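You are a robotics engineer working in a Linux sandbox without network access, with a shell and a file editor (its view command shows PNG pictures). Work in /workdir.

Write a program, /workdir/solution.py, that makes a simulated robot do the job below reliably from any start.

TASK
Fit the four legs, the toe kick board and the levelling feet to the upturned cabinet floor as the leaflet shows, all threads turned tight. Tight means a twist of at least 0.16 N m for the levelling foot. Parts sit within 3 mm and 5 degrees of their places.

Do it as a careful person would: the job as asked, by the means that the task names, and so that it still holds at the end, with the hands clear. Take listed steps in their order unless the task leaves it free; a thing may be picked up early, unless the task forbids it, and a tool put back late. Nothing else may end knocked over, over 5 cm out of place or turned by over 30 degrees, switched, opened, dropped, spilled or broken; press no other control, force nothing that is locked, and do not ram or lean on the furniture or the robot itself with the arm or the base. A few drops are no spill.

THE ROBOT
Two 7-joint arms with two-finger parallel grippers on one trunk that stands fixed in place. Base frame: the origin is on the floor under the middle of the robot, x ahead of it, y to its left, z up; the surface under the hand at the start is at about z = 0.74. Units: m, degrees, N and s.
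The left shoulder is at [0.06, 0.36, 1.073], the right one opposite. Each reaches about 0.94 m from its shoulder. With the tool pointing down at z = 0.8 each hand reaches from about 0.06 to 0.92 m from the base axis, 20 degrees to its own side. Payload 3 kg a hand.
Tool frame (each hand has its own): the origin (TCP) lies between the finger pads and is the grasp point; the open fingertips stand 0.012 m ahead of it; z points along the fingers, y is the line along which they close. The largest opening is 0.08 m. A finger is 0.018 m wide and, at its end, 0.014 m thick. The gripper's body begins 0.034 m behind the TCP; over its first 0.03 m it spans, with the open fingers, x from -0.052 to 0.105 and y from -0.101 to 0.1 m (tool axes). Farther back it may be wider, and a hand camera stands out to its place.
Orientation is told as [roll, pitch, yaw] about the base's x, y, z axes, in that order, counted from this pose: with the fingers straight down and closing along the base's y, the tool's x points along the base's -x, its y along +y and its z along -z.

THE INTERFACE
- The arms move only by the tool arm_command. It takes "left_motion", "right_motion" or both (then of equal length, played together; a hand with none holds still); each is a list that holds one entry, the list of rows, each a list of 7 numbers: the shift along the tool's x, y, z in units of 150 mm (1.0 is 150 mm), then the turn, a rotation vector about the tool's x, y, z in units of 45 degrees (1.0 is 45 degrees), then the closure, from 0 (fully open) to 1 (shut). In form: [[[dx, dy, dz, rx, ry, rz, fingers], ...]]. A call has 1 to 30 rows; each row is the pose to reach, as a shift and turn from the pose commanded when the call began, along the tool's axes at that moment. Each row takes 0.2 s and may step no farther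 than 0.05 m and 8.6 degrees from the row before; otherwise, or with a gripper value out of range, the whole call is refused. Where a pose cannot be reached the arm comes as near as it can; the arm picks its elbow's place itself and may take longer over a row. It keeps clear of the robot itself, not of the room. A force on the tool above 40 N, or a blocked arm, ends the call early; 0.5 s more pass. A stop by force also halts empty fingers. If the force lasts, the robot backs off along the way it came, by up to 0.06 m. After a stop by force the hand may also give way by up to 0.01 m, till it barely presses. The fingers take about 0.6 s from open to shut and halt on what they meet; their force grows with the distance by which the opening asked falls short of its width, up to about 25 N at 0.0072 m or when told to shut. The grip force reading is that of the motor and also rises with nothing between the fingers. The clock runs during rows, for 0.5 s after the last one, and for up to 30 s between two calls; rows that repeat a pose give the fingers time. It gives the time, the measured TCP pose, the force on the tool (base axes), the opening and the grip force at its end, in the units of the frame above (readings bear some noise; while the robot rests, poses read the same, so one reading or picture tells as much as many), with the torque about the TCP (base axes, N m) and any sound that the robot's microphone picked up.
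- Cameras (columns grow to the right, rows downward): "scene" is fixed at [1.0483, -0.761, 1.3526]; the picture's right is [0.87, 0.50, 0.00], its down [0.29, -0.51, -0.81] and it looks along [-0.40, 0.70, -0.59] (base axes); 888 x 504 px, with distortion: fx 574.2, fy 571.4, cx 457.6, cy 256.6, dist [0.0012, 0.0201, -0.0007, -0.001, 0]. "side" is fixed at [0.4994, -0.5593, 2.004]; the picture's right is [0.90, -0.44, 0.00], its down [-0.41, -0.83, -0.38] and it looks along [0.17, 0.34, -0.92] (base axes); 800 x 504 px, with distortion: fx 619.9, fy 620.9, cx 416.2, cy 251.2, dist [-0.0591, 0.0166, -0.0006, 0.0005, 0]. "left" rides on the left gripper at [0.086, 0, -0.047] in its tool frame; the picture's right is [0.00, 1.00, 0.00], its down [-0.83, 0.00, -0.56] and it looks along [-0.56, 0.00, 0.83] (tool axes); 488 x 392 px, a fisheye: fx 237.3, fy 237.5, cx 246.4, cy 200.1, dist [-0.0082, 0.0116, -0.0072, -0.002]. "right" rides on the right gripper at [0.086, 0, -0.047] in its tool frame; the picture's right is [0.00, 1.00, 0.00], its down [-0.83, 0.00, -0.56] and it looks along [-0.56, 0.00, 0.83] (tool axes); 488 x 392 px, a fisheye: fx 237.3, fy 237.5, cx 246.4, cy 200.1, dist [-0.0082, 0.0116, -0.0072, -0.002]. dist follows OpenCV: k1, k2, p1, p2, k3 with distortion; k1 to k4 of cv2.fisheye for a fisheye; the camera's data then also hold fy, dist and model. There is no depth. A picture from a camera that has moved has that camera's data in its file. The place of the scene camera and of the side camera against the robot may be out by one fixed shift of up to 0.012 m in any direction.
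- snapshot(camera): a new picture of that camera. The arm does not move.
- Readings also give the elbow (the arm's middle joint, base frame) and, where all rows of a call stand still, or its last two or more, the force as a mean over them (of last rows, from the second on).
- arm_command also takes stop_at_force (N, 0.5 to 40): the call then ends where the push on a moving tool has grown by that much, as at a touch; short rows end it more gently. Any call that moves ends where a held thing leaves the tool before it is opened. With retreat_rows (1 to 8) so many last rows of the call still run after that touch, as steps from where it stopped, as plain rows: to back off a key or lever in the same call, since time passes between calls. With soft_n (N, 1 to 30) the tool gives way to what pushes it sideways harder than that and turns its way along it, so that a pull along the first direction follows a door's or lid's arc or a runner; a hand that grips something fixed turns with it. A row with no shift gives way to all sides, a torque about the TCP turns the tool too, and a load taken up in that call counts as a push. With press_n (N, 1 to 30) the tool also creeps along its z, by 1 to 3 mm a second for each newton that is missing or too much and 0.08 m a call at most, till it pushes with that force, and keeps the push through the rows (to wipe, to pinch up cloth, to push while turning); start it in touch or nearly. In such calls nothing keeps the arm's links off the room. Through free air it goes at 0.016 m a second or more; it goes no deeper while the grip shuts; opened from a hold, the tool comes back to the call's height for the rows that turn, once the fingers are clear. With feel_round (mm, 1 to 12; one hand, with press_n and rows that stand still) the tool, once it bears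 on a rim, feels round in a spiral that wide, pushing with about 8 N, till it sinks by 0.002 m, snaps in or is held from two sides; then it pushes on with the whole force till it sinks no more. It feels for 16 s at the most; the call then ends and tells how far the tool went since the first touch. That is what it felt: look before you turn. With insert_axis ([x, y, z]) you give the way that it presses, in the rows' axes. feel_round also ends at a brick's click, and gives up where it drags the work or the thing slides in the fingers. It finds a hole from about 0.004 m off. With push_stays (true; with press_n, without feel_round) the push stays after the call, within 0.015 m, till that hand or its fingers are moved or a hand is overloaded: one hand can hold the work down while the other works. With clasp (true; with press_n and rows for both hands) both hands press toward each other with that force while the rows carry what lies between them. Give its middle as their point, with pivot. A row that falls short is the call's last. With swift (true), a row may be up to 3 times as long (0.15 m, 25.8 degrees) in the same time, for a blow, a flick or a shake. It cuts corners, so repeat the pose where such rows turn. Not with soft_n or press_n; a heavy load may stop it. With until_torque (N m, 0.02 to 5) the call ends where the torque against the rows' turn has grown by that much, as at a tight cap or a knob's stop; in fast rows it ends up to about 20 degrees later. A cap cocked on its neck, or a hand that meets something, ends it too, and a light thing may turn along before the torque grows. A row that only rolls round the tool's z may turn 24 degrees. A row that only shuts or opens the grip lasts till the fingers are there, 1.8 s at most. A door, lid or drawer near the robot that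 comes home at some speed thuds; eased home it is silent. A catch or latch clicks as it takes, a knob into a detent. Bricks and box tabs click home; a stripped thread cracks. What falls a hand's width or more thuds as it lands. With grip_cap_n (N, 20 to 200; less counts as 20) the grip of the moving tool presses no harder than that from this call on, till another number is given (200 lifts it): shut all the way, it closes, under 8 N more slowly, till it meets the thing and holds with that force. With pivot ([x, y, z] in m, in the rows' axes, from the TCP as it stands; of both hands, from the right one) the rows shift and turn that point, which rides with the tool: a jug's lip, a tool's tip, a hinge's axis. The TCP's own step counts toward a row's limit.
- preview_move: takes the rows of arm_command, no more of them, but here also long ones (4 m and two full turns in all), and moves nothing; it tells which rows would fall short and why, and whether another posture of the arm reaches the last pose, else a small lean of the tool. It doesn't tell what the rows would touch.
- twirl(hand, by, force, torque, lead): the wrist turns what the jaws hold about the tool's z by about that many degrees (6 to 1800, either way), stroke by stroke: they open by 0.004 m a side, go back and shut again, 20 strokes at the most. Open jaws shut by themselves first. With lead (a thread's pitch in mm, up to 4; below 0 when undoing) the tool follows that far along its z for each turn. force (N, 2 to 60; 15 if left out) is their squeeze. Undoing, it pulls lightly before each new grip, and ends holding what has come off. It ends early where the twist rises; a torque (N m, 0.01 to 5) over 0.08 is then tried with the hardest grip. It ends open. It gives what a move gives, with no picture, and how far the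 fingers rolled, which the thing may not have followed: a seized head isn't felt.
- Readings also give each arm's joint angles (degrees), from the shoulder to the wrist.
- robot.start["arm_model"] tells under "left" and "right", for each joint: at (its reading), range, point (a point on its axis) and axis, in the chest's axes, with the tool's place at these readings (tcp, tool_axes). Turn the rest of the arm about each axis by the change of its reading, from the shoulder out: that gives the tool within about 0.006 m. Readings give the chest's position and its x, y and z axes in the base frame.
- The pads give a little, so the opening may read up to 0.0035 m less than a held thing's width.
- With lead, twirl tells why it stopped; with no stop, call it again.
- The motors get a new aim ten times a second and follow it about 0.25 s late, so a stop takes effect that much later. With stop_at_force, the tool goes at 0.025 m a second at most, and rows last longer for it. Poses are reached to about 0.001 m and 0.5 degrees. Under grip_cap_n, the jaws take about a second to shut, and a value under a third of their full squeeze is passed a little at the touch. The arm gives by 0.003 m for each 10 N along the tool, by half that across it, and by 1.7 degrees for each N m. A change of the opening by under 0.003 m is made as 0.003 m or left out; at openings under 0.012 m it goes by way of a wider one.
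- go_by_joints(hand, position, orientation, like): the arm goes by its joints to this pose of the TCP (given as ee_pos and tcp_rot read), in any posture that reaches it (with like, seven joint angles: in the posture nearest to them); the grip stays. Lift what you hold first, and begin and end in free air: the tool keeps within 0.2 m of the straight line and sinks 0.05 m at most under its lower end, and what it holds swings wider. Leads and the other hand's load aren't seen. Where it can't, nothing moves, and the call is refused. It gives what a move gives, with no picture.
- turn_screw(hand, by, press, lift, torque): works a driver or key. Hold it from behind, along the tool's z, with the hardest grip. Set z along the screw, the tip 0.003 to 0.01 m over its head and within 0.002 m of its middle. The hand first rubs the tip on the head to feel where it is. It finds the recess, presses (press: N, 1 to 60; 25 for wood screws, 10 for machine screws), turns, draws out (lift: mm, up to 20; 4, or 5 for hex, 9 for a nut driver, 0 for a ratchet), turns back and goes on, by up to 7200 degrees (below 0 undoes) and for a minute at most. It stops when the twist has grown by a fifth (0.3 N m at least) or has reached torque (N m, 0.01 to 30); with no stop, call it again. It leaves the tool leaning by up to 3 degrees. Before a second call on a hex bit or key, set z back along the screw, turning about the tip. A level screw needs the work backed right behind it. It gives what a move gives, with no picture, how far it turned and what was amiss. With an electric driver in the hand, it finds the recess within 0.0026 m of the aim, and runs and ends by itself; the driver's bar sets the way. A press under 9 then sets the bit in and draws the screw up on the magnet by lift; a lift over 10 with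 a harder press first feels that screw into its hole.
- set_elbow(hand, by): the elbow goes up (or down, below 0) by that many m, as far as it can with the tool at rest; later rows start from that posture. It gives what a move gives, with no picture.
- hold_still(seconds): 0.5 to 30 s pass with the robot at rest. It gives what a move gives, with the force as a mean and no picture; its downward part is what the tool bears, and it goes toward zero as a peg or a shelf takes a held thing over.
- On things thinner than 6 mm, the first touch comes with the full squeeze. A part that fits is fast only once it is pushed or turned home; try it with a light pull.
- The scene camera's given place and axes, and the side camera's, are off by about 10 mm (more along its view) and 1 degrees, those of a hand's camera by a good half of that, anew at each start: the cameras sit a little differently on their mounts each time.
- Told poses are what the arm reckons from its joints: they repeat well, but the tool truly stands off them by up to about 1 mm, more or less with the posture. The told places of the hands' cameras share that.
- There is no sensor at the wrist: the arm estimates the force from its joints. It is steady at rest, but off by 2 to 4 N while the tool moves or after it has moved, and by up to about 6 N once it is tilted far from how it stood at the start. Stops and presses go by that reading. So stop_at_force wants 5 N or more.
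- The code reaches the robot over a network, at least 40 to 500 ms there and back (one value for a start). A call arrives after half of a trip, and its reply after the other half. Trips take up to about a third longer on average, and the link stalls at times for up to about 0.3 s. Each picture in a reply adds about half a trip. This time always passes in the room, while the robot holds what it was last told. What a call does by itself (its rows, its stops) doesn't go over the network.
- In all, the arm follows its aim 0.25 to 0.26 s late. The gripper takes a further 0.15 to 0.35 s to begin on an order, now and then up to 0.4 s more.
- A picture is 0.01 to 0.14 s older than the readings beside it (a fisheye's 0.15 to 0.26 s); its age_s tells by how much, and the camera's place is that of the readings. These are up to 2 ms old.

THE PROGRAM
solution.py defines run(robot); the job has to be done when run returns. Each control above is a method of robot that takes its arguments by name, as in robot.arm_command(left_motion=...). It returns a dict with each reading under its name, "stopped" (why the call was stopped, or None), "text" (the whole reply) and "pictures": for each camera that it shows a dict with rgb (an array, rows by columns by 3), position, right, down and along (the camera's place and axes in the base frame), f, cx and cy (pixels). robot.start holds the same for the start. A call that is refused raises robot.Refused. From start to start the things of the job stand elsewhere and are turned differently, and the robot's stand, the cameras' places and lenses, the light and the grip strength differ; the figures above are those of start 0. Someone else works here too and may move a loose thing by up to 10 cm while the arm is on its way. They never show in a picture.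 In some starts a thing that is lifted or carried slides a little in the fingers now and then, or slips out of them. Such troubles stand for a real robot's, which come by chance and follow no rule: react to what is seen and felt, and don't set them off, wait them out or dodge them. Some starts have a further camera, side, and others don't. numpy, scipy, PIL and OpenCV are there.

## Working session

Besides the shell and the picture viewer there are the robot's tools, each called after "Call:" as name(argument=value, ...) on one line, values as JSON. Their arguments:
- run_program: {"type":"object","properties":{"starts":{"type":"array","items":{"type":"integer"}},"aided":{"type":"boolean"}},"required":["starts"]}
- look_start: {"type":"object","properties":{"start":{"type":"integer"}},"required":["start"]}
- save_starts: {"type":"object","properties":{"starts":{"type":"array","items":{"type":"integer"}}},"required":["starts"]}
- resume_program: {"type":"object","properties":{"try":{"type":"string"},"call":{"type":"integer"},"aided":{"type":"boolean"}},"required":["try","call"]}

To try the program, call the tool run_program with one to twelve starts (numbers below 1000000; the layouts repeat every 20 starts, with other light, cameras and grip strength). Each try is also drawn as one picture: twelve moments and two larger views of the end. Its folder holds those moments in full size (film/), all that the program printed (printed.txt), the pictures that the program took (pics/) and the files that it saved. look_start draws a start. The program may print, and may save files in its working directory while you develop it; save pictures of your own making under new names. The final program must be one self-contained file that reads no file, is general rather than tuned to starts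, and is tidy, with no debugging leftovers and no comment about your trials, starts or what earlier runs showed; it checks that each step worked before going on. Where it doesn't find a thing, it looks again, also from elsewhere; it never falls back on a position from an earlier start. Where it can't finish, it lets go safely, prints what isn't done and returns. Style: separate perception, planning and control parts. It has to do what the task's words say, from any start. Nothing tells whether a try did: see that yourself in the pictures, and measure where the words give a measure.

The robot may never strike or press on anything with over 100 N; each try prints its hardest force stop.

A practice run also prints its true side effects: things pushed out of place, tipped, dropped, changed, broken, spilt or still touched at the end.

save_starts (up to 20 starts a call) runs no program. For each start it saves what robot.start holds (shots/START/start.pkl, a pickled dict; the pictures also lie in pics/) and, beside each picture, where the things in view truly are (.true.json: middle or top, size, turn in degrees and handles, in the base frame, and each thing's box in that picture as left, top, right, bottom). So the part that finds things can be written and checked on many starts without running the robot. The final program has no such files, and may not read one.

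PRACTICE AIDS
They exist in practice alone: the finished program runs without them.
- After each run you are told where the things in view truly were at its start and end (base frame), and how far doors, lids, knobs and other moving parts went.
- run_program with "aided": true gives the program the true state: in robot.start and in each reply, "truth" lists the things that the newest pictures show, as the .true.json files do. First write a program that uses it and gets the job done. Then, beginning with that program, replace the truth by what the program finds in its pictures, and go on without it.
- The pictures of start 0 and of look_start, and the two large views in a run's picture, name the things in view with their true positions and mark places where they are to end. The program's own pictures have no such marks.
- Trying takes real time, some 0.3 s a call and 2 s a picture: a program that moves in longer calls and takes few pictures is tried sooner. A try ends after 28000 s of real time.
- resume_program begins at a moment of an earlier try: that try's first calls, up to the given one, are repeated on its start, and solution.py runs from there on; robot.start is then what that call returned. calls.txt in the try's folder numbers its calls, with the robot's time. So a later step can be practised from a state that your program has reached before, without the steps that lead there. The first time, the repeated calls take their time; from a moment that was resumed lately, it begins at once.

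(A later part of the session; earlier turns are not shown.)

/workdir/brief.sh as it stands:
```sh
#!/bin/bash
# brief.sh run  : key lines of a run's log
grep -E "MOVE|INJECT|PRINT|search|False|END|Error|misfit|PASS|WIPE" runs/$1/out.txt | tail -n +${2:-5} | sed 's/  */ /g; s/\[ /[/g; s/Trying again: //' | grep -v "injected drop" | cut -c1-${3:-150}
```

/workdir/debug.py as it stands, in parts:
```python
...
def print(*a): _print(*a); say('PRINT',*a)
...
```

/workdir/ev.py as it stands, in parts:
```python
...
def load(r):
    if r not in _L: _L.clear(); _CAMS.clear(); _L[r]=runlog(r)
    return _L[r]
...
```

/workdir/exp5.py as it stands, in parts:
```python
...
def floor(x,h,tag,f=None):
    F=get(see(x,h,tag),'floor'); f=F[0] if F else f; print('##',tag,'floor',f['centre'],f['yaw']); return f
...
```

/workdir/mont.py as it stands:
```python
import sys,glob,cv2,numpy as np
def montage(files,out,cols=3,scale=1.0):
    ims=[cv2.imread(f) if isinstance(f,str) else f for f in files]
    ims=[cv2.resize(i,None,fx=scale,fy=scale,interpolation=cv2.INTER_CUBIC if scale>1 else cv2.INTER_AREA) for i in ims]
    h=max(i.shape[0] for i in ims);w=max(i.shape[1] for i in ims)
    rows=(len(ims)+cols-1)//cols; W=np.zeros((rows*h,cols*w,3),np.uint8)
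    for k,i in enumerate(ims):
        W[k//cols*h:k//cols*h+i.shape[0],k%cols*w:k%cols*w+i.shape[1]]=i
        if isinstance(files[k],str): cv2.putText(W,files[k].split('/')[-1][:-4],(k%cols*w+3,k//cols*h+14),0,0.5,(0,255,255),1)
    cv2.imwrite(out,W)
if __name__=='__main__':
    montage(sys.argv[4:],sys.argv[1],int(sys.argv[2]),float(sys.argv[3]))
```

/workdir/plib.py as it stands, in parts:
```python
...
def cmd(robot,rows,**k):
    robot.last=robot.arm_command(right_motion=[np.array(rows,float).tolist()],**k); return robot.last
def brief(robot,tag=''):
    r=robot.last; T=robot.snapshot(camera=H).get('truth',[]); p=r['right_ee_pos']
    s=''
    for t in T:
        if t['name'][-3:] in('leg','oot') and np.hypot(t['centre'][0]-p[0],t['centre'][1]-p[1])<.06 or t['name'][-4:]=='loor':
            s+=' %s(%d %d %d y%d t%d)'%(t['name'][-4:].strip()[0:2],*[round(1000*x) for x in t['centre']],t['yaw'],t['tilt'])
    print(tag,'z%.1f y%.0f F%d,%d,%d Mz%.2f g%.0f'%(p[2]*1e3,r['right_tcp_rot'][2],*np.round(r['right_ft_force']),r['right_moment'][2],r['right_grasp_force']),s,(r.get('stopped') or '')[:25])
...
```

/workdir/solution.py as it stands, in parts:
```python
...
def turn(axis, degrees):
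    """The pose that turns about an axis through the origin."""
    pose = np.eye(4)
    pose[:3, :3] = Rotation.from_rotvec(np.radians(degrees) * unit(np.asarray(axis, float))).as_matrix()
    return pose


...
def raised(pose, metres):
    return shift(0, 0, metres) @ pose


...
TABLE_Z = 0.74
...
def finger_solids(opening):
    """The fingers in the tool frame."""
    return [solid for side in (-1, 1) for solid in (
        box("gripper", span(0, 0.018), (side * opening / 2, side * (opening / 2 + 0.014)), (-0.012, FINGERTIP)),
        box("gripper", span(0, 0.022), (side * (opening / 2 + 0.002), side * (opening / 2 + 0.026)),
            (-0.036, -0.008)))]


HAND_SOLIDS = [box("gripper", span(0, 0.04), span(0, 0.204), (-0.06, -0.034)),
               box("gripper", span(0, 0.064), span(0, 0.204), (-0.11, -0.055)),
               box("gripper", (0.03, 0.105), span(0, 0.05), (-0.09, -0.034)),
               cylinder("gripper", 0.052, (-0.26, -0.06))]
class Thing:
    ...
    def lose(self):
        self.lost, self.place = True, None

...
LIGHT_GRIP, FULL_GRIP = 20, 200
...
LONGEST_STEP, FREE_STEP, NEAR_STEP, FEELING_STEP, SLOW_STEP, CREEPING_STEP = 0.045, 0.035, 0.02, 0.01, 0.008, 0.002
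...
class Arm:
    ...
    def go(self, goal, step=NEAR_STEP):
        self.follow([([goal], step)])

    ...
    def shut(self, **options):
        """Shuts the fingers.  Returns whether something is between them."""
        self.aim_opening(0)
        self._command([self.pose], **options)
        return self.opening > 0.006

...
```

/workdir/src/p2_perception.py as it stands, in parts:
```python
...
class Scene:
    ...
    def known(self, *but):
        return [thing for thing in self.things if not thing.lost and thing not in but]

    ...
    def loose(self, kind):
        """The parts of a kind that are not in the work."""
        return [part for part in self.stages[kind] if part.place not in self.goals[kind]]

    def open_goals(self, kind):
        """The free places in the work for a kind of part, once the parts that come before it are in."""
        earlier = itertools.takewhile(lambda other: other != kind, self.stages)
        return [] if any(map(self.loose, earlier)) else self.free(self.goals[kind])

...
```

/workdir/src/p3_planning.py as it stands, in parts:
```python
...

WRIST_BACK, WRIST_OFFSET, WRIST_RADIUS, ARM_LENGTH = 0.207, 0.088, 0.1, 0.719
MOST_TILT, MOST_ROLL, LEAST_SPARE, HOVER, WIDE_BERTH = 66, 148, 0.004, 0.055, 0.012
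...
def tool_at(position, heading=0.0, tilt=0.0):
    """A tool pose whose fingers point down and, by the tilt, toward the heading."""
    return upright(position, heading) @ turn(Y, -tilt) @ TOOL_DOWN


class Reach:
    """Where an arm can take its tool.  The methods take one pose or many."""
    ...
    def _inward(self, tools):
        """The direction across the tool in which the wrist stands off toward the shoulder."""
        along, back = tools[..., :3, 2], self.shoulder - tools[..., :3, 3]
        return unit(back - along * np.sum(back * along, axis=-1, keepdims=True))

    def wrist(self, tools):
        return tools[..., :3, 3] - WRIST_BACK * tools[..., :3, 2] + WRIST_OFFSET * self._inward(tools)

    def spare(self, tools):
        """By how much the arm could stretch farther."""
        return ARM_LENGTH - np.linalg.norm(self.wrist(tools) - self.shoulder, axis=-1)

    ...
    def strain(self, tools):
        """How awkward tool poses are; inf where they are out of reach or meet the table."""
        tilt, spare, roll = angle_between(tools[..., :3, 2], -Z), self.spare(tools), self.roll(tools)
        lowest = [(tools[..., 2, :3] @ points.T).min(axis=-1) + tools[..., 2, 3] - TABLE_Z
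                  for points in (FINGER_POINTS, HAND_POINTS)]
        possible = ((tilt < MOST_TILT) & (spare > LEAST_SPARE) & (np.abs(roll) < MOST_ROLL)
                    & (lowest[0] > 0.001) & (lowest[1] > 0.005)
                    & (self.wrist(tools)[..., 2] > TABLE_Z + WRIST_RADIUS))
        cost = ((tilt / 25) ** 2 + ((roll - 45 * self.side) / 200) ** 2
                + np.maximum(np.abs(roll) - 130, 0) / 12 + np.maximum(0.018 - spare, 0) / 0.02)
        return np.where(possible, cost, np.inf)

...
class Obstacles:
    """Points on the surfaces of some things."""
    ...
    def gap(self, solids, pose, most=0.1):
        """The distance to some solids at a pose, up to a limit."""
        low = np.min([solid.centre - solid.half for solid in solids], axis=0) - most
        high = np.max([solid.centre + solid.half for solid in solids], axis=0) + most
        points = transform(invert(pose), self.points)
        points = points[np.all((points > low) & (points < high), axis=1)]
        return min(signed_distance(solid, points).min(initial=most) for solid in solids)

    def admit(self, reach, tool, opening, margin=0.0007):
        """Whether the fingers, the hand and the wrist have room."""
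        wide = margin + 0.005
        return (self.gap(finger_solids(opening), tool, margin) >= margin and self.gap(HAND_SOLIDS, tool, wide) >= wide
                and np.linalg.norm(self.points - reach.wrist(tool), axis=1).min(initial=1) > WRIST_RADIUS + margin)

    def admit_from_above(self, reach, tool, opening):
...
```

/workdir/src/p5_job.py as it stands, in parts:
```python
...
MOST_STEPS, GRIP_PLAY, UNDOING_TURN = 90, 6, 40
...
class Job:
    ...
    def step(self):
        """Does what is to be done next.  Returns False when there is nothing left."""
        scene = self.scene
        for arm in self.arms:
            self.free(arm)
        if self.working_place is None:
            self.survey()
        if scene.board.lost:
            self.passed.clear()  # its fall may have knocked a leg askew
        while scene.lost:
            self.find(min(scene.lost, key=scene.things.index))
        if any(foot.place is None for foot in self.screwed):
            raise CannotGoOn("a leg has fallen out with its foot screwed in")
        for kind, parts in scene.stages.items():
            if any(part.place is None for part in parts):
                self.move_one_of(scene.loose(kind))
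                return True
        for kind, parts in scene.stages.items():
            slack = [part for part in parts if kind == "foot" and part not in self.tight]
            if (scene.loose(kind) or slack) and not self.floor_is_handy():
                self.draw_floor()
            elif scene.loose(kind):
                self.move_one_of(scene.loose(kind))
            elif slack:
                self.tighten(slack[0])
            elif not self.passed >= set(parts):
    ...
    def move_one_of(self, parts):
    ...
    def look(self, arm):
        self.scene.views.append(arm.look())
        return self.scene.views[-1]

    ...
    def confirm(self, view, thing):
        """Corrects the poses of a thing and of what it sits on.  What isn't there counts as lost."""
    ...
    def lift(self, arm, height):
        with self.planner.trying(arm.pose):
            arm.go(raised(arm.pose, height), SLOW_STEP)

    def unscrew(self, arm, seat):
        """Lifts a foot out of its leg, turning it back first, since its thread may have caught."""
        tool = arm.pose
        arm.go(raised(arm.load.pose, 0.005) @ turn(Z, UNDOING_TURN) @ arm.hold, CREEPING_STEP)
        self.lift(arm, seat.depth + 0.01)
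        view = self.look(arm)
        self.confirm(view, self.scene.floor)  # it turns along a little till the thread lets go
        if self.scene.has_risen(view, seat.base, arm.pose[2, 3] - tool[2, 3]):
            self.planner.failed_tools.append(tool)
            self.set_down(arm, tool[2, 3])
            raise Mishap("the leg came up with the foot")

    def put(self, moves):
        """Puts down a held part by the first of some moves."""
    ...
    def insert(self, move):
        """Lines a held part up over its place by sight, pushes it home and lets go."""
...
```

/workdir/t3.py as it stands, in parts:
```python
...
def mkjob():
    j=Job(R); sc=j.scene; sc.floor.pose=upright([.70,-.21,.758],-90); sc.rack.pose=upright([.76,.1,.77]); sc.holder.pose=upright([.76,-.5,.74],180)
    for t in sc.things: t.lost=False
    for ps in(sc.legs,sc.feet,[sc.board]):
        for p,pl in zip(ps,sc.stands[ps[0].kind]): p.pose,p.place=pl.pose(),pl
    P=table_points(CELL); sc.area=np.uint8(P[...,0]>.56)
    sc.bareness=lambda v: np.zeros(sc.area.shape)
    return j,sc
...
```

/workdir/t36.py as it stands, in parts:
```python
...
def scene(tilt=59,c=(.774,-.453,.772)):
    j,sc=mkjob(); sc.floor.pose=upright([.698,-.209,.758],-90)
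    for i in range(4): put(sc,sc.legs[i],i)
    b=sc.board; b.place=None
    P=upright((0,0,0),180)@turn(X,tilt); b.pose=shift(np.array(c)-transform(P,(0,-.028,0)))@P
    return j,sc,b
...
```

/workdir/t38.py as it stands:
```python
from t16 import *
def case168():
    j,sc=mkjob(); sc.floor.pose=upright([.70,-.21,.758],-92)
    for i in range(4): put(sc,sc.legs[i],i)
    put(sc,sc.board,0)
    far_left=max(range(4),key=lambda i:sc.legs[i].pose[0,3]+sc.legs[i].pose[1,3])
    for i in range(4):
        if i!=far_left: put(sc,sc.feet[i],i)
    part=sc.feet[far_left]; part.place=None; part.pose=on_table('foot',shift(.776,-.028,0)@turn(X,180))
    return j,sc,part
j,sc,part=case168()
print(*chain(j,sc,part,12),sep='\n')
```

Call:
resume_program(try="069_start168", call=271, aided=true)

```text
start 168: the program ran to its end; ended at 1156 s after 258 calls; force stops 0; side effects: none; picture: runs/075_start168/film.png
truly, at the start (base frame, m): cabinet floor middle [0.813, -0.205, 0.76], turned -101.0 degrees; cabinet leg middle [0.655, 0.135, 0.798], turned -90.0 degrees; cabinet leg middle [0.725, 0.135, 0.798], turned -90.0 degrees; cabinet leg middle [0.795, 0.135, 0.798], turned -90.0 degrees; cabinet leg middle [0.865, 0.135, 0.798], turned -90.0 degrees; toe kick board middle [0.76, -0.473, 0.794], turned 180.0 degrees; levelling foot middle [0.655, 0.065, 0.765], turned -90.0 degrees; levelling foot middle [0.725, 0.065, 0.765], turned -90.0 degrees; levelling foot middle [0.795, 0.065, 0.765], turned -90.0 degrees; levelling foot middle [0.865, 0.065, 0.765], turned -90.0 degrees
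truly, at the end (base frame, m): cabinet floor middle [0.709, -0.196, 0.76], turned -73.0 degrees; cabinet leg middle [0.667, -0.318, 0.808], turned -73.0 degrees; cabinet leg middle [0.81, -0.274, 0.809], turned -73.0 degrees; cabinet leg middle [0.655, 0.065, 0.798], turned -91.0 degrees; cabinet leg middle [0.752, -0.073, 0.809], turned -73.0 degrees; toe kick board middle [0.793, -0.17, 0.804], turned -74.0 degrees; levelling foot middle [0.667, -0.318, 0.86], turned -100.0 degrees; levelling foot middle [0.654, 0.136, 0.765], turned 59.0 degrees; levelling foot middle [0.795, 0.135, 0.765], turned -114.0 degrees; levelling foot middle [0.714, -0.007, 0.758], turned 103.0 degrees
Trying again: the leg came up with the foot
Trying again: the right arm was stopped: stopped in row 5 (right hand): the arm was blocked (forearm on something outside); the commanded pose is now the measured one
Trying another way: there is no way to put the part down as it is held
Trying another way: the right arm was stopped: stopped in row 6 (right hand): the arm was blocked (forearm on something outside); the commanded pose is now the measured one
Trying again: the floor is not where it was
Not done, since a floor is not to be found: 1 x leg, 1 x board, 4 x foot
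```

```bash
cd /workdir && ./brief.sh 075_start168 5 190; awk '$1>880' runs/075_start168/out.txt | grep -vE "^ *[0-9.]+ +[0-9]+ arm_command \{\}" | cut -c1-170 | head -50
```

```text
 698.2 MOVE call 57 foot left cost 0.10 [627.9 -103. 878.7] tilt 0 roll 38 -> [790.7 135.2 783.3] tilt 0 roll 48 rack
 715.7 MOVE risen? False [0.92, 0.67] 0.026393044694347778
 740.8 MOVE call 81 leg right cost 0.00 [630.1 -104.2 828.2] tilt 0 roll -34 -> [654.9 63.7 818.4] tilt 0 roll -50 rack
 772.1 MOVE call 101 foot right cost 0.41 [797.8 -300.3 878.1] tilt 5 roll -59 -> [651.6 134.5 783.2] tilt 5 roll 49 rack
 789.0 MOVE risen? True [0.29, 0.82] 0.027125904311260607
 796.5 PRINT the leg came up with the foot
 812.5 v42 search foot True q0.81/27 [796. -301.1 858.1] err[-1. -0.1 -1.9] y-91.2/-86 t2.1/0 
 812.5 MOVE call 121 foot right cost 0.35 [795. -300.8 876.9] tilt 5 roll -29 -> [649.5 135.5 783.3] tilt 5 roll -40 rack
 833.0 v44 refit floor False q0.30/2 [710.6 -204.3 761.3] err[10.6 10.7 1.3] y-84.7/-76 t0.1/0
 833.0 v44 refit board False q0.47/2 [797.3 -196.3 805.2] err[13.3 -2.3 1.2] y-84.7/-76 t0.1/0
 833.0 MOVE risen? False [0.88, 0.52] 0.02693849643411883
 833.0 MOVE LAY [674.2 -632.2 771.1] tilt 56
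 840.3 PRINT the right arm was stopped: stopped in row 5 (right hand): the arm was blocked (forearm on something outside); the commanded pose is now the measured one
 840.3 PRINT Trying another way: there is no way to put the part down as it is held
 840.3 MOVE LAY [682.1 -730.4 780.6] tilt 37
 842.8 PRINT Trying another way: the right arm was stopped: stopped in row 6 (right hand): the arm was blocked (forearm on something outside); the commanded pose is now the measured one
 869.0 v50 refit floor False q0.26/2 [710.6 -204.3 761.3] err[4.6 32.7 1.3] y-84.7/-71 t0.1/0
 869.0 v50 refit rack False q0.62/2 [754.1 100.3 769.8] y-179.9 t0.0
 869.0 v50 search foot True q0.82/25 [623.1 -613.1 755.9] err[-1.9 -1.1 -1.1] y105.6/-80 t53.3/56 
 892.4 v54 search foot True q0.89/18 [622.9 -612.1 755.6] err[-2.1 -0.1 -1.4] y-106.3/-80 t54.8/56 
 892.4 MOVE call 157 foot right cost 2.94 [608.6 -613. 770.6] tilt 30 roll -6 -> [646.2 137.9 784.9] tilt 25 roll 40 rack
 940.0 MOVE call 180 board right cost 0.18 [825.2 -193.7 829.2] tilt 0 roll 38 -> [760. -500. 818.] tilt 0 roll -34 holder
 950.0 v61 refit floor False q0.20/2 [710.6 -204.3 761.3] err[1.6 -8.3 1.3] y-84.7/-73 t0.1/0
 950.0 v61 refit board False q0.11/2 [797.3 -196.3 805.2] err[4.3 -26.3 1.2] y-84.7/-74 t0.1/1
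 950.0 v61 refit leg False q0.00/2 [796.3 -300.9 808.9] err[-13.7 -26.9 -0.1] y-84.7/-73 t0.8/2
 950.0 v61 refit leg False q0.30/2 [775.5 -92.9 809.4] err[23.5 -19.9 0.4] y-84.7/-73 t0.1/3
 950.0 v61 refit leg False q0.00/2 [645.8 -315.9 809.2] err[-21.2 2.1 1.2] y-84.7/-73 t0.1/0
 950.0 v61 refit foot False q0.00/2 [645.8 -316. 860.9] err[-21.2 2. 0.9] y-84.7/-100 t0.1/0
 950.0 PRINT the floor is not where it was
 969.9 v65 search floor False q0.82/10 [710.6 -204.3 761.3] err[1.6 -8.3 1.3] y-84.7/-73 t0.1/0 
 995.0 v69 search floor False q0.81/10 [710.6 -204.3 761.3] err[1.6 -8.3 1.3] y-84.7/-73 t0.1/0 
1020.5 v73 refit rack False q0.71/2 [754.5 101.5 769.3] y-179.2 t0.0
1020.5 v73 search floor False q0.77/10 [710.6 -204.3 761.3] err[1.6 -8.3 1.3] y-84.7/-73 t0.1/0 
1045.9 v77 refit rack False q0.61/2 [754.5 101.5 769.3] y-179.2 t0.0
1045.9 v77 search floor False q0.88/10 [710.6 -204.3 761.3] err[1.6 -8.3 1.3] y-84.7/-73 t0.1/0 
1072.0 v81 search floor False q0.78/10 [710.6 -204.3 761.3] err[1.6 -8.3 1.3] y-84.7/-73 t0.1/0 
1096.7 v85 search floor False q0.86/10 [710.6 -204.3 761.3] err[1.6 -8.3 1.3] y-84.7/-73 t0.1/0 
1122.2 v89 refit rack False q0.10/2 [760.3 99.6 770.3] y-179.7 t0.1
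1122.2 v89 search floor False q0.61/10 [710.6 -204.3 761.3] err[1.6 -8.3 1.3] y-84.7/-73 t0.1/0 
1146.5 v93 search floor False q0.84/10 [710.6 -204.3 761.3] err[1.6 -8.3 1.3] y-84.7/-73 t0.1/0 
1146.5 PRINT Not done, since a floor is not to be found: 1 x leg, 1 x board, 4 x foot
1156.2 END cpu 81
 892.4   v54 search foot True q0.89/18 [ 622.9 -612.1  755.6] err[-2.1 -0.1 -1.4] y-106.3/-80 t54.8/56 
 892.4 MOVE call 157 foot right cost 2.94 [ 608.6 -613.   770.6] tilt 30 roll -6 -> [646.2 137.9 784.9] tilt 25 roll 40 rack
 900.2   v55 refit foot True q0.95/1 [ 621.3 -613.4  756.4] err[-3.7 -1.4 -0.6] y-106.2/-80 t54.7/56
 905.8     161 arm_command {'stop_at_force': 10} [0.6079, -0.6132, 0.7984] F [1.2, -0.2, 0.7] w 0.074 ['hardest press of base, trunk or arm so far: 46 N', 'stops so far: 
 909.6     162 arm_command {'stop_at_force': 10} [0.6077, -0.615, 0.7714] F [0.9, 0.1, 0.7] w 0.074 ['hardest press of base, trunk or arm so far: 46 N', 'stops so far: 4'
 913.8   v56 held foot True q0.68/32 [ 621.5 -614.5  790.3] err[-3.5 -0.5 -1.7] y-106.2/-81 t55.7/56 in tool [-4.9  0.2 16.9]
 928.0   v57 held foot True q0.88/2 [649.2 136.  819.5] err[ 0.2 -0.   0.5] y30.0/58 t0.4/2 in tool [-5.   0.2 16.8]
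 928.0   v57 refit rack True q0.92/1 [759.1 101.  769.7] y-179.6 t0.2
 930.2   v58 held foot True q0.91/2 [653.9 135.1 794.7] err[-0.1  0.1  0.7] y30.5/59 t0.4/2 in tool [-5.   0.2 16.7]
 930.2   v58 refit rack True q0.87/1 [759.2 101.  769.9] y-179.7 t0.1
 933.8     173 arm_command {'stop_at_force': 10} [0.6519, 0.1372, 0.7941] F [0.4, 0.6, 0.9] w 0.0475 ['hardest press of base, trunk or arm so far: 46 N', 'stops so far: 4
 934.9     174 arm_command {'stop_at_force': 10} [0.6525, 0.1382, 0.7943] F [-0.4, 0.2, 1.2] w 0.0475 ['hardest press of base, trunk or arm so far: 46 N', 'stops so far: 
 936.3     175 arm_command {'stop_at_force': 10} [0.6522, 0.1371, 0.7874] F [-0.7, -0.6, 4.0] w 0.0475 ['hardest press of base, trunk or arm so far: 46 N', 'stops so far:
 936.3   v59 held foot True q0.79/2 [653.9 135.6 765.3] err[-0.1 -0.4  0.3] y30.5/59 t0.5/1 in tool [-5.   0.2 16.7]
 938.1     177 arm_command {'grip_cap_n': 200} [0.6526, 0.1374, 0.7855] F [-0.6, 0.8, 0.8] w 0.0716 ['hardest press of base, trunk or arm so far: 46 N', 'stops so far: 4'
 940.0   v60 refit rack True q0.96/1 [758.9 101.1 769.7] y-179.7 t0.2
 940.0   v60 refit foot True q0.91/1 [653.9 136.5 764.8] err[-0.1  0.5 -0.2] y30.5/59 t0.5/0
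 940.0 MOVE call 180 board right cost 0.18 [ 825.2 -193.7  829.2] tilt 0 roll 38 -> [ 760. -500.  818.] tilt 0 roll -34 holder
 950.0   v61 refit floor False q0.20/2 [ 710.6 -204.3  761.3] err[ 1.6 -8.3  1.3] y-84.7/-73 t0.1/0
 950.0   v61 refit board False q0.11/2 [ 797.3 -196.3  805.2] err[  4.3 -26.3   1.2] y-84.7/-74 t0.1/1
 950.0   v61 refit leg False q0.00/2 [ 796.3 -300.9  808.9] err[-13.7 -26.9  -0.1] y-84.7/-73 t0.8/2
 950.0   v61 refit leg False q0.30/2 [775.5 -92.9 809.4] err[ 23.5 -19.9   0.4] y-84.7/-73 t0.1/3
 950.0   v61 refit leg False q0.00/2 [ 645.8 -315.9  809.2] err[-21.2   2.1   1.2] y-84.7/-73 t0.1/0
 950.0   v61 refit foot False q0.00/2 [ 645.8 -316.   860.9] err[-21.2   2.    0.9] y-84.7/-100 t0.1/0
 950.0 PRINT Trying again: the floor is not where it was
 950.0 FIND floor
 969.9   v65 refit rack True q0.82/1 [754.5 101.4 769.2] y-179.3 t0.0
 969.9   v65 search floor False q0.82/10 [ 710.6 -204.3  761.3] err[ 1.6 -8.3  1.3] y-84.7/-73 t0.1/0 
 995.0   v69 refit rack True q0.82/1 [754.5 101.5 769.3] y-179.2 t0.0
 995.0   v69 search floor False q0.81/10 [ 710.6 -204.3  761.3] err[ 1.6 -8.3  1.3] y-84.7/-73 t0.1/0 
1020.5   v73 refit rack False q0.71/2 [754.5 101.5 769.3] y-179.2 t0.0
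1020.5   v73 search floor False q0.77/10 [ 710.6 -204.3  761.3] err[ 1.6 -8.3  1.3] y-84.7/-73 t0.1/0 
1045.9   v77 refit rack False q0.61/2 [754.5 101.5 769.3] y-179.2 t0.0
1045.9   v77 search floor False q0.88/10 [ 710.6 -204.3  761.3] err[ 1.6 -8.3  1.3] y-84.7/-73 t0.1/0 
1072.0   v81 refit rack True q0.95/1 [759.8 100.5 769.6] y-179.6 t0.0
1072.0   v81 search floor False q0.78/10 [ 710.6 -204.3  761.3] err[ 1.6 -8.3  1.3] y-84.7/-73 t0.1/0 
1096.7   v85 refit rack True q0.94/1 [760.3  99.6 770.3] y-179.7 t0.1
1096.7   v85 search floor False q0.86/10 [ 710.6 -204.3  761.3] err[ 1.6 -8.3  1.3] y-84.7/-73 t0.1/0 
1122.2   v89 refit rack False q0.10/2 [760.3  99.6 770.3] y-179.7 t0.1
1122.2   v89 search floor False q0.61/10 [ 710.6 -204.3  761.3] err[ 1.6 -8.3  1.3] y-84.7/-73 t0.1/0 
1146.5   v93 refit rack True q0.99/1 [760.8 100.8 770.6] y-179.6 t0.0
1146.5   v93 search floor False q0.84/10 [ 710.6 -204.3  761.3] err[ 1.6 -8.3  1.3] y-84.7/-73 t0.1/0 
1146.5 PRINT Not done, since a floor is not to be found: 1 x leg, 1 x board, 4 x foot
1156.2 END cpu 81
```

View /workdir/runs/075_start168/film.png

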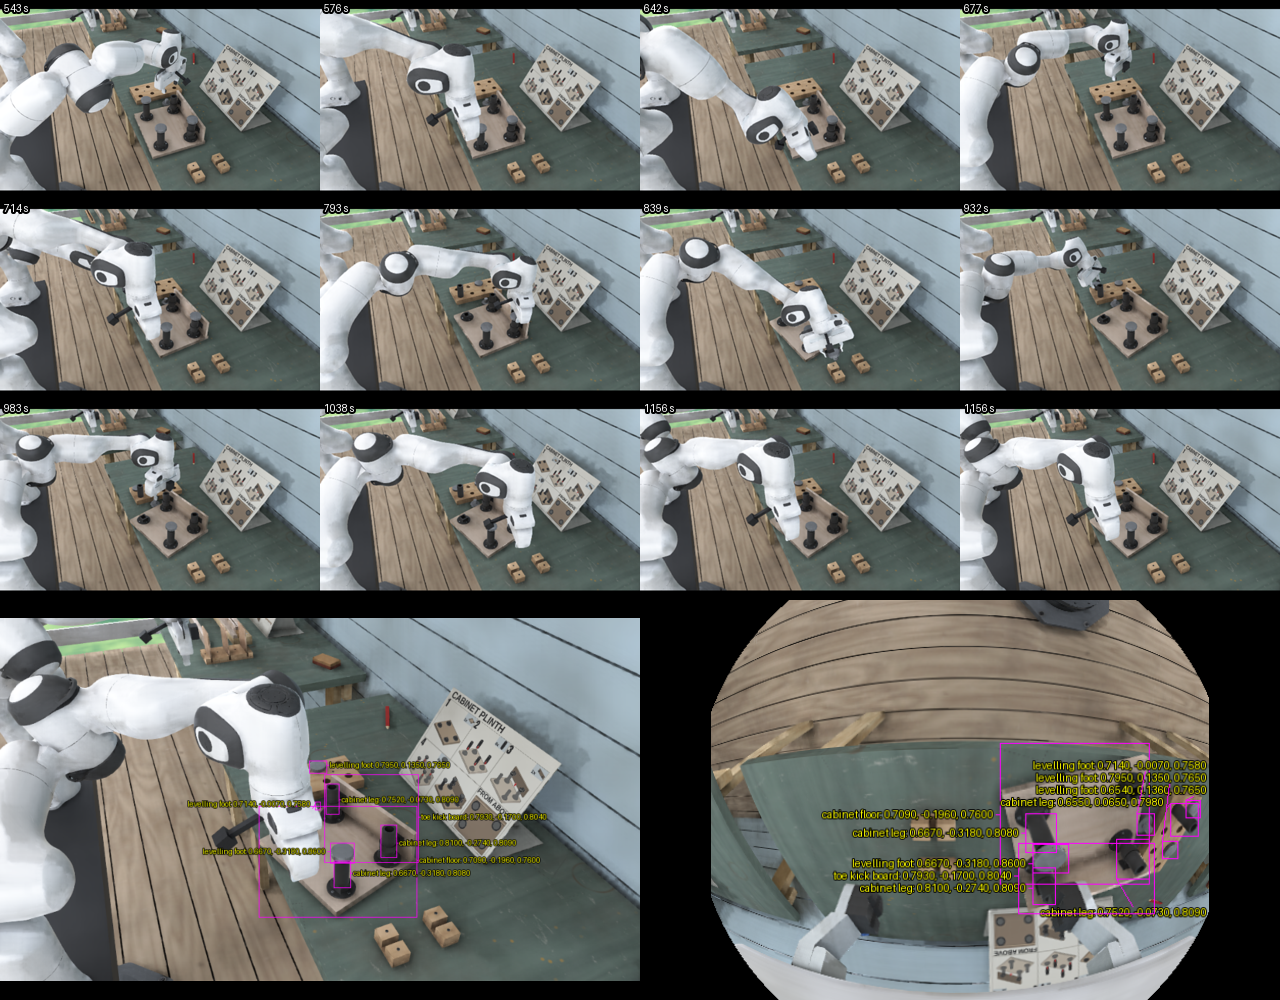

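```bash
cd /workdir && awk '$1>812 && $1<846' runs/075_start168/out.txt | cut -c1-200; grep -n "def could_rest" -A22 src/p2_perception.py; cp plib.py solution.py && cat >> solution.py <<'E'
def run(robot):
    robot.last=robot.hold_still(seconds=.5); brief(robot,'start')
    for k in range(6):
        cmd(robot,[[0,0,0,0,0,0,1]],grip_cap_n=20); brief(robot,'light')
        cmd(robot,[[0,0,-.005*s/.15,0,0,-40*s/45,1] for s in (1/6,2/6,3/6,4/6,5/6,1,1,1)]); brief(robot,'back')
        cmd(robot,[[0,0,-.007/.15,0,0,0,1]]*3,grip_cap_n=200); brief(robot,'  up')
        cmd(robot,[[0,0,.0125/.15*s,0,0,0,1] for s in (.5,1,1,1)]); 
        cmd(robot,[[0,0,0,0,0,(40+6*k)*s/45,1] for s in np.linspace(0,1,13)[1:]]); brief(robot,'in')
        cmd(robot,[[0,0,0,0,0,0,.1]]); cmd(robot,[[0,0,-.0005/.15,0,0,0,.1]]); cmd(robot,[[0,0,0,0,0,0,1]])
E
```

```text
 812.5   v42 refit floor True q0.93/3 [ 709.9 -203.5  759.8] err[-4.1 -0.5 -0.2] y-84.6/-85 t0.1/0
 812.5   v42 refit rack True q0.89/1 [754.1 100.3 769.8] y-179.9 t0.0
 812.5   v42 search foot True q0.81/27 [ 796.  -301.1  858.1] err[-1.  -0.1 -1.9] y-91.2/-86 t2.1/0 
 812.5 MOVE call 121 foot right cost 0.35 [ 795.  -300.8  876.9] tilt 5 roll -29 -> [649.5 135.5 783.3] tilt 5 roll -40 rack
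 821.7   v43 refit floor True q0.96/1 [ 710.6 -204.3  761.3] err[-3.4 -1.3  1.3] y-84.7/-85 t0.1/0
 821.7   v43 refit foot True q0.96/1 [ 794.9 -302.3  859.7] err[-2.1 -1.3 -0.3] y-84.7/-86 t0.0/0
 826.7     125 arm_command {'stop_at_force': 10} [0.796, -0.3018, 0.8784] F [-0.5, 0.1, 2.1] w 0.074 []
 833.0   v44 refit floor False q0.30/2 [ 710.6 -204.3  761.3] err[10.6 10.7  1.3] y-84.7/-76 t0.1/0
 833.0   v44 refit board False q0.47/2 [ 797.3 -196.3  805.2] err[13.3 -2.3  1.2] y-84.7/-76 t0.1/0
 833.0   v44 refit leg True q0.91/1 [ 796.3 -300.9  808.9] err[-1.7 -1.9  0.9] y-84.7/-76 t0.8/0
 833.0   MOVE risen? False [0.88, 0.52] 0.02693849643411883
 833.0   v45 held foot True q0.96/4 [ 796.7 -299.3  885.9] err[-1.3 -1.3 -0.1] y-44.7/-61 t0.2/1 in tool [-5.  -0.1 13.8]
 833.0 MOVE LAY [ 674.2 -632.2  771.1] tilt 56
 840.3     132 arm_command {} [0.7039, -0.5133, 0.8444] F [-0.2, 1.2, 1.3] w 0.0473 ['the right forearm leant on something, up to 42 N', 'hardest press of base, trunk or arm so far: 42 N', 'stops so f
 840.3 PRINT Trying again: the right arm was stopped: stopped in row 5 (right hand): the arm was blocked (forearm on something outside); the commanded pose is now the measured one
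 840.3   v46 held foot True q0.94/2 [ 712.1 -522.9  823.9] err[-0.9 -0.9  0.9] y-25.3/-35 t36.8/36 in tool [-5.5 -0.1 19.1]
 840.3 PRINT Trying another way: there is no way to put the part down as it is held
 840.3 MOVE LAY [ 682.1 -730.4  780.6] tilt 37
 842.8     134 arm_command {} [0.7052, -0.563, 0.8371] F [0.4, 0.1, 1.5] w 0.0473 ['the right forearm leant on something, up to 42 N', 'hardest press of base, trunk or arm so far: 42 N', 'stops so far
 842.8 PRINT Trying another way: the right arm was stopped: stopped in row 6 (right hand): the arm was blocked (forearm on something outside); the commanded pose is now the measured one
 844.6     135 arm_command {'stop_at_force': 8} [0.7087, -0.5627, 0.8377] F [0.6, -0.2, 0.4] w 0.0473 ['the right forearm leant on something, up to 46 N', 'hardest press of base, trunk or arm so far: 
464:def could_rest(thing, others):
465-    """Whether a thing is above the table and touches something that could bear it, its body in no other's."""
466-    bodies = [Thing(other.kind, other.pose, other.solids[:1]) for other in others]
467-    core = thing.solids[0]._replace(half=thing.solids[0].half - 0.005)
468-    surface = transform(thing.pose, SURFACES[thing.kind])
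469-    return (surface[:, 2].min() > TABLE_Z - 0.01 and gap_to(others, surface) < HOLDER_SEAT + 0.004
470-            and gap_to(bodies, transform(thing.pose, surface_points([core], 0.008))) > -0.003)
471-
472-
473-def best_fit(thing, poses, views, known, camera=None):
474-    """Fits a thing from each of some poses and leaves it at the best.  Returns how well that shows."""
475-    def attempt(pose):
476-        thing.pose = pose
477-        twists = leeway(thing) if thing.kind in STANDING_HEIGHT else freedoms(pose, [0.005] * 3, [6] * 3)
478-        return fit(views, known, thing, twists, WIDE_WINDOWS, camera) * could_rest(thing, known)
479-    return attempt(poses[0] if len(poses) == 1 else max(poses, key=attempt))
480-
481-
482-def turned_over(thing, pose):
483-    """The other poses in which a thing's body takes up the same space."""
484-    body = thing.solids[0]
485-    axes = {"leg": [Y], "foot": [Y], "board": [X, Y, Z], "rack": [Z], "floor": [Z], "holder": []}[thing.kind]
486-    return [pose @ shift(body.centre) @ turn(axis, 180) @ shift(-body.centre) for axis in axes]
```

Call:
resume_program(try="069_start168", call=277, aided=true)

```text
start 168: the program ran to its end; ended at 659 s after 74 calls; force stops 0; side effects: cl foot3 is still touched; picture: runs/076_start168/film.png
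truly, at the start (base frame, m): cabinet floor middle [0.813, -0.205, 0.76], turned -101.0 degrees; cabinet leg middle [0.655, 0.135, 0.798], turned -90.0 degrees; cabinet leg middle [0.725, 0.135, 0.798], turned -90.0 degrees; cabinet leg middle [0.795, 0.135, 0.798], turned -90.0 degrees; cabinet leg middle [0.865, 0.135, 0.798], turned -90.0 degrees; toe kick board middle [0.76, -0.473, 0.794], turned 180.0 degrees; levelling foot middle [0.655, 0.065, 0.765], turned -90.0 degrees; levelling foot middle [0.725, 0.065, 0.765], turned -90.0 degrees; levelling foot middle [0.795, 0.065, 0.765], turned -90.0 degrees; levelling foot middle [0.865, 0.065, 0.765], turned -90.0 degrees
truly, at the end (base frame, m): cabinet floor middle [0.7, -0.21, 0.76], turned -92.0 degrees; cabinet leg middle [0.621, -0.312, 0.808], turned -90.0 degrees; cabinet leg middle [0.771, -0.317, 0.808], turned -92.0 degrees; cabinet leg middle [0.629, -0.102, 0.808], turned -93.0 degrees; cabinet leg middle [0.778, -0.108, 0.808], turned -92.0 degrees; toe kick board middle [0.787, -0.212, 0.804], turned -92.0 degrees; levelling foot middle [0.621, -0.312, 0.86], turned -120.0 degrees; levelling foot middle [0.771, -0.317, 0.86], turned -92.0 degrees; levelling foot middle [0.629, -0.102, 0.858], turned 127.0 degrees; levelling foot middle [0.776, -0.028, 0.758], turned -47.0 degrees
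-102 862 y-107 t0) 
  up z890.6 y68 F0,0,1 Mz-0.40 g31  lo(700 -210 760 y-92 t0) le(629 -102 808 y-90 t0) fo(628 -102 869 y-107 t0) 
in z880.9 y28 F2,0,5 Mz0.07 g32  lo(700 -210 760 y-92 t0) le(628 -102 808 y-93 t0) fo(628 -102 859 y-147 t0) 
light z879.0 y28 F1,1,1 Mz-0.02 g20  lo(700 -210 760 y-92 t0) le(628 -102 808 y-92 t0) fo(628 -101 859 y-146 t0) 
back z883.6 y68 F0,0,1 Mz-0.05 g20  lo(700 -210 760 y-92 t0) le(629 -102 808 y-91 t0) fo(629 -102 864 y-106 t0) 
  up z890.5 y68 F1,0,1 Mz-0.18 g32  lo(700 -210 760 y-92 t0) le(629 -102 808 y-91 t0) fo(629 -102 871 y-106 t0) 
in z878.9 y22 F3,0,0 Mz-0.14 g31  lo(700 -210 760 y-92 t0) le(628 -102 808 y-94 t1) fo(628 -101 859 y-152 t1) 
light z878.9 y22 F1,1,1 Mz0.02 g20  lo(700 -210 760 y-92 t0) le(629 -102 808 y-93 t1) fo(628 -101 859 y-151 t1) 
back z883.3 y62 F0,-1,-1 Mz-0.18 g20  lo(700 -210 760 y-92 t0) le(628 -102 812 y-90 t1) fo(628 -102 864 y-111 t1) 
  up z891.8 y62 F-1,2,0 Mz-0.30 g31  lo(700 -210 760 y-92 t0) le(629 -102 820 y-90 t0) fo(629 -102 872 y-111 t0) 
in z879.1 y10 F2,3,-1 Mz0.04 g31  lo(700 -210 760 y-92 t0) le(629 -102 808 y-94 t1) fo(628 -101 859 y-163 t1) 
light z879.0 y10 F1,0,-1 Mz-0.09 g20  lo(700 -210 760 y-92 t0) le(629 -102 808 y-93 t1) fo(629 -101 859 y-163 t1) 
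back z884.1 y50 F1,0,0 Mz-0.25 g20  lo(700 -210 760 y-92 t0) le(629 -102 813 y-90 t0) fo(628 -102 864 y-123 t0) 
  up z890.8 y50 F1,0,0 Mz-0.10 g31  lo(700 -210 760 y-92 t0) le(629 -102 820 y-90 t0) fo(628 -102 871 y-123 t0) 
in z878.5 y-8 F1,2,0 Mz0.00 g31  lo(700 -210 760 y-92 t0) le(629 -102 808 y-94 t1) fo(629 -101 859 y180 t1) 
light z878.6 y-8 F0,1,0 Mz0.02 g20  lo(700 -210 760 y-92 t0) le(629 -102 808 y-93 t1) fo(629 -101 859 y180 t1) 
back z884.2 y32 F0,-1,0 Mz-0.09 g19  lo(700 -210 760 y-92 t0) le(629 -102 813 y-90 t1) fo(629 -101 864 y-140 t1) 
  up z891.1 y32 F0,0,-1 Mz-0.28 g32  lo(700 -210 760 y-92 t0) le(629 -102 820 y-90 t0) fo(629 -102 871 y-140 t0) 
in z878.6 y-32 F1,2,0 Mz-0.12 g32  lo(700 -210 760 y-92 t0) le(629 -101 808 y-94 t1) fo(629 -100 859 y156 t1) 
light z879.1 y-32 F0,1,0 Mz0.06 g20  lo(700 -210 760 y-92 t0) le(629 -102 808 y-93 t1) fo(629 -101 859 y157 t1) 
back z883.7 y8 F-1,-1,0 Mz-0.10 g20  lo(700 -210 760 y-92 t0) le(629 -102 812 y-90 t0) fo(629 -102 863 y-163 t0) 
  up z890.6 y8 F-1,-2,0 Mz-0.10 g32  lo(700 -210 760 y-92 t0) le(629 -102 819 y-91 t1) fo(630 -102 870 y-163 t1) 
in z878.9 y-62 F4,1,1 Mz-0.02 g32  lo(700 -210 760 y-92 t0) le(629 -102 808 y-93 t1) fo(630 -102 859 y126 t1)
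```

```bash
cd /workdir && cat > t42.py <<'E'
from t3 import *
L=pickle.load(open('runs/075_start168/log.pkl','rb'))
e=L[46]; T=np.eye(4); T[:3,:3]=e['R']; T[:3,3]=e['p']; print(np.round(e['p']*1e3),'z',np.round(e['R'][:,2],2))
j,sc=mkjob(); r=j.arms[0].reach; w=r.wrist(T); side=np.cross(T[:3,2],r._inward(T)); print('wrist',np.round(w*1e3),'left',np.round(side,2))
print([(t['name'][-4:],t['centre']) for t in e['truth']])
for t,P,l in zip(sc.things,e['poses'],e['lost']): t.pose,t.lost=P,l
pts=Obstacles(sc.known()).points
for s in(-.035,0,.035): print(s,np.linalg.norm(pts-w-s*side,axis=1).min())
E
python t42.py; ls runs/075_start168/film; python mont.py m.png 2 1.2 runs/075_start168/film/06_*.png start0/pics/000_side.png
```

```text
[ 703. -514.  845.] z [ 0.29 -0.58 -0.76]
wrist [ 558. -411.  984.] left [-0.03  0.79 -0.61]
[('loor', [0.7, -0.215, 0.76]), (' leg', [0.653, -0.336, 0.808]), (' leg', [0.798, -0.299, 0.808]), (' leg', [0.655, 0.065, 0.798]), (' leg', [0.747, -0.096, 0.808]), ('oard', [0.784, -0.194, 0.804]), ('foot', [0.654, -0.337, 0.86]), ('foot', [0.713, -0.522, 0.823]), ('foot', [0.795, 0.135, 0.765]), ('foot', [0.773, -0.015, 0.758])]
-0.035 0.17808871270783402
0 0.1480520573847165
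0.035 0.12017669208857759
00_543s.png
01_576s.png
02_642s.png
03_677s.png
04_714s.png
05_793s.png
06_839s.png
07_932s.png
08_983s.png
09_1038s.png
10_1156s.png
11_1156s.png
```

View /workdir/m.png

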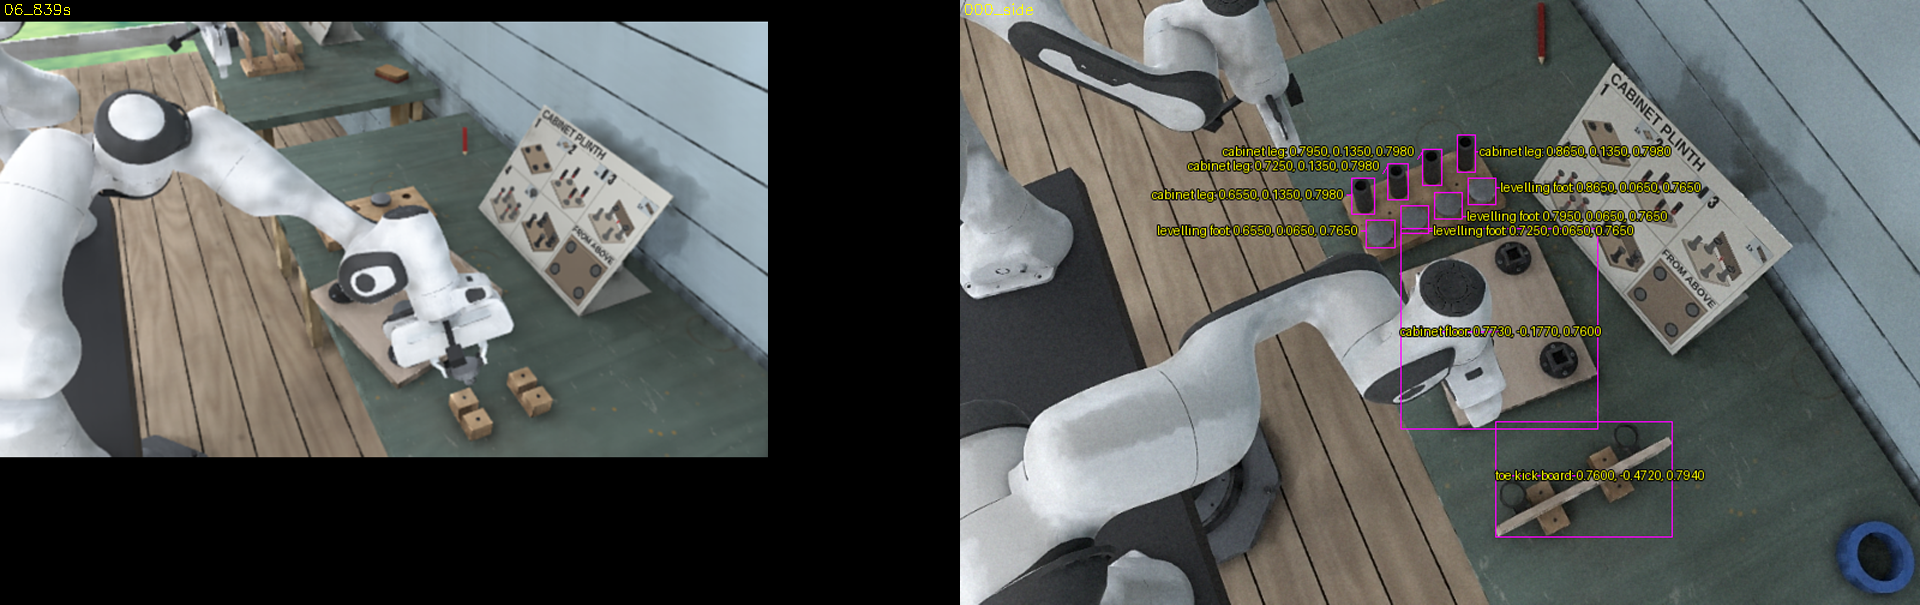

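```bash
cd /workdir && python - <<'E'
def sub(f,a,b):
    s=open(f).read(); assert s.count(a)==1,(f,a,s.count(a)); open(f,'w').write(s.replace(a,b))
J='src/p5_job.py'; P='src/p3_planning.py'
sub(P,'WRIST_BACK, WRIST_OFFSET, WRIST_RADIUS, ARM_LENGTH = 0.207, 0.088, 0.1, 0.719','WRIST_BACK, WRIST_OFFSET, WRIST_BULGE, WRIST_RADIUS, ARM_LENGTH = 0.207, 0.088, 0.035, 0.1, 0.719')
sub(P,'''    def spare(self, tools):
''','''    def wrist_ball(self, tools):
        """The middle of a ball around the wrist's housing, which bulges toward the other arm."""
        return self.wrist(tools) + WRIST_BULGE * self.side * np.cross(self._inward(tools), tools[..., :3, 2])

    def spare(self, tools):
''')
sub(P,'(self.wrist(tools)[..., 2] > TABLE_Z + WRIST_RADIUS)','(self.wrist_ball(tools)[..., 2] > TABLE_Z + WRIST_RADIUS)')
sub(P,'''        wide = margin + 0.005
        return (self.gap(finger_solids(opening), tool, margin) >= margin and self.gap(HAND_SOLIDS, tool, wide) >= wide
                and np.linalg.norm(self.points - reach.wrist(tool), axis=1).min(initial=1) > WRIST_RADIUS + margin)
''','''        wide, wrist = margin + 0.005, reach.wrist_ball(tool)
        return (self.gap(finger_solids(opening), tool, margin) >= margin and self.gap(HAND_SOLIDS, tool, wide) >= wide
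                and np.linalg.norm(self.points - wrist, axis=1).min(initial=1) > WRIST_RADIUS + margin)
''')
sub(J,'''        """Lifts a foot out of its leg, turning it back first, since its thread may have caught."""
        tool = arm.pose
        arm.go(raised(arm.load.pose, 0.005) @ turn(Z, UNDOING_TURN) @ arm.hold, CREEPING_STEP)
        self.lift(arm, seat.depth + 0.01)
        view = self.look(arm)
        self.confirm(view, self.scene.floor)  # it turns along a little till the thread lets go
''','''        """Lifts a foot out of its leg, turning it back first, since its thread may have caught.

        It is turned with a light grip, which slips before the floor turns along.
        """
        tool = arm.pose
        arm.shut(grip_cap_n=LIGHT_GRIP)
        arm.go(raised(arm.load.pose, 0.005) @ turn(Z, UNDOING_TURN) @ arm.hold, CREEPING_STEP)
        arm.shut(grip_cap_n=FULL_GRIP)
        self.lift(arm, seat.depth + 0.01)
        view = self.look(arm)
        self.confirm(view, self.scene.floor)
''')
sub(J,'''        while scene.lost:
''','''        if scene.floor.lost:
            for part in scene.strays():
                part.lose()  # the floor may have pushed it along
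        while scene.lost:
''')
sub(J,'''        for kind, parts in scene.stages.items():
            if any(part.place is None for part in parts):
                self.move_one_of(scene.loose(kind))
                return True
''','''        if scene.strays():
            self.move_one_of(scene.loose(scene.strays()[0].kind))
            return True
''')
sub('src/p2_perception.py','''    def open_goals(self, kind):
''','''    def strays(self):
        """The parts that are neither in a stand nor in the work, in the order of the stages."""
        return [part for parts in self.stages.values() for part in parts if part.place is None]

    def open_goals(self, kind):
''')
E
./build.sh final; head -12 dev.py | cut -c1-150; python - <<'E'
import sys; sys.path.insert(0,'/workdir')
from solution import *
for s in((.06,-.36,1.073),(.06,.36,1.073)):
    r=Reach(np.array(s)); T=tool_at((.7,s[1],.9)); print(r.wrist_ball(T)-r.wrist(T))
E
python t38.py
(timeout 540 python t40.py 0 20 > o1.txt 2>&1 &  timeout 540 python t40.py 20 40 > o2.txt 2>&1; wait); cat o1.txt o2.txt | grep -E "CLEAR|NONE|LONG|180 [LR]|Error" | cut -c1-220; cat o1.txt o2.txt | wc -l
```

```text
import glob,numpy as np,cv2,time
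for f in sorted(glob.glob('/workdir/'+__import__('os').environ.get('SRC','src')+'/p*.py')): exec(compile(open(f).read(),f,'exec'))
import mont
from lg import *
np.set_printoptions(precision=2,suppress=True,linewidth=170)
def P4(p,R): T=shift(p); T[:3,:3]=R; return T
def mkview(cams,e):
    if e['h'] not in cams: cams[e['h']]=HandCamera(e['pic'],P4(e['p'],e['R']))
    v=View(cams[e['h']],e['pic'],e['w']); v.rgb=e['pic']['rgb']; return v
def from_truth(T):
    out=[]
    for t in T:
[0.    0.035 0.   ]
[ 0.    -0.035  0.   ]
table180 left tilt 40->40 to [680. 280. 770.] 4s
table80 left tilt 65->35 to [680. 297. 781.] 2s
leg left tilt 26->30 to [ 779. -108.  871.] 0s
4 k2 [ 758 -213  778.] t56  CLEAR foot rack R 0->0 20s | leg R 27->40
8 k2 [ 857 -236  760.] t56  CLEAR foot rack R 0->0 13s | CLEAR board holder R 0->0 14s | rack R 16->40
9 k1 [786  -3 753.] t180  CLEAR leg rack R 0->0 13s | CLEAR board holder R 0->0 11s | table180 L 30->30 10s | table80 L 65->35 | rack L 31->25
16 k2 [ 712 -323  778.] t56  CLEAR foot rack R 0->0 21s | CLEAR foot rack R 5->5 24s | DRAG R 0->0 20s | leg R 25->50
18 k3 [ 724 -312  778.] t56  CLEAR foot rack R 0->0 19s | CLEAR foot rack R 5->5 16s | table56 R 28->36 | leg R 26->30
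20 k3 [ 720 -313  778.] t56  CLEAR foot rack R 0->0 20s | CLEAR foot rack R 5->5 21s | rough R 15->15 14s | leg R 31->25
31 k2 [856 -85 760.] t56  CLEAR leg rack R 0->0 11s | CLEAR foot rack R 5->5 12s | CLEAR board holder R 0->0 10s | CLEAR leg rack R 10->10 12s | table56 R 19->14 | rack R 37->20
34 k0 [860  -5 753.] t180  CLEAR board holder R 0->0 14s | CLEAR leg rack R 0->0 11s | CLEAR leg rack L 0->0 13s | CLEAR leg rack R 30->30 10s | CLEAR leg rack L 25->25 10s | NONE
40
```

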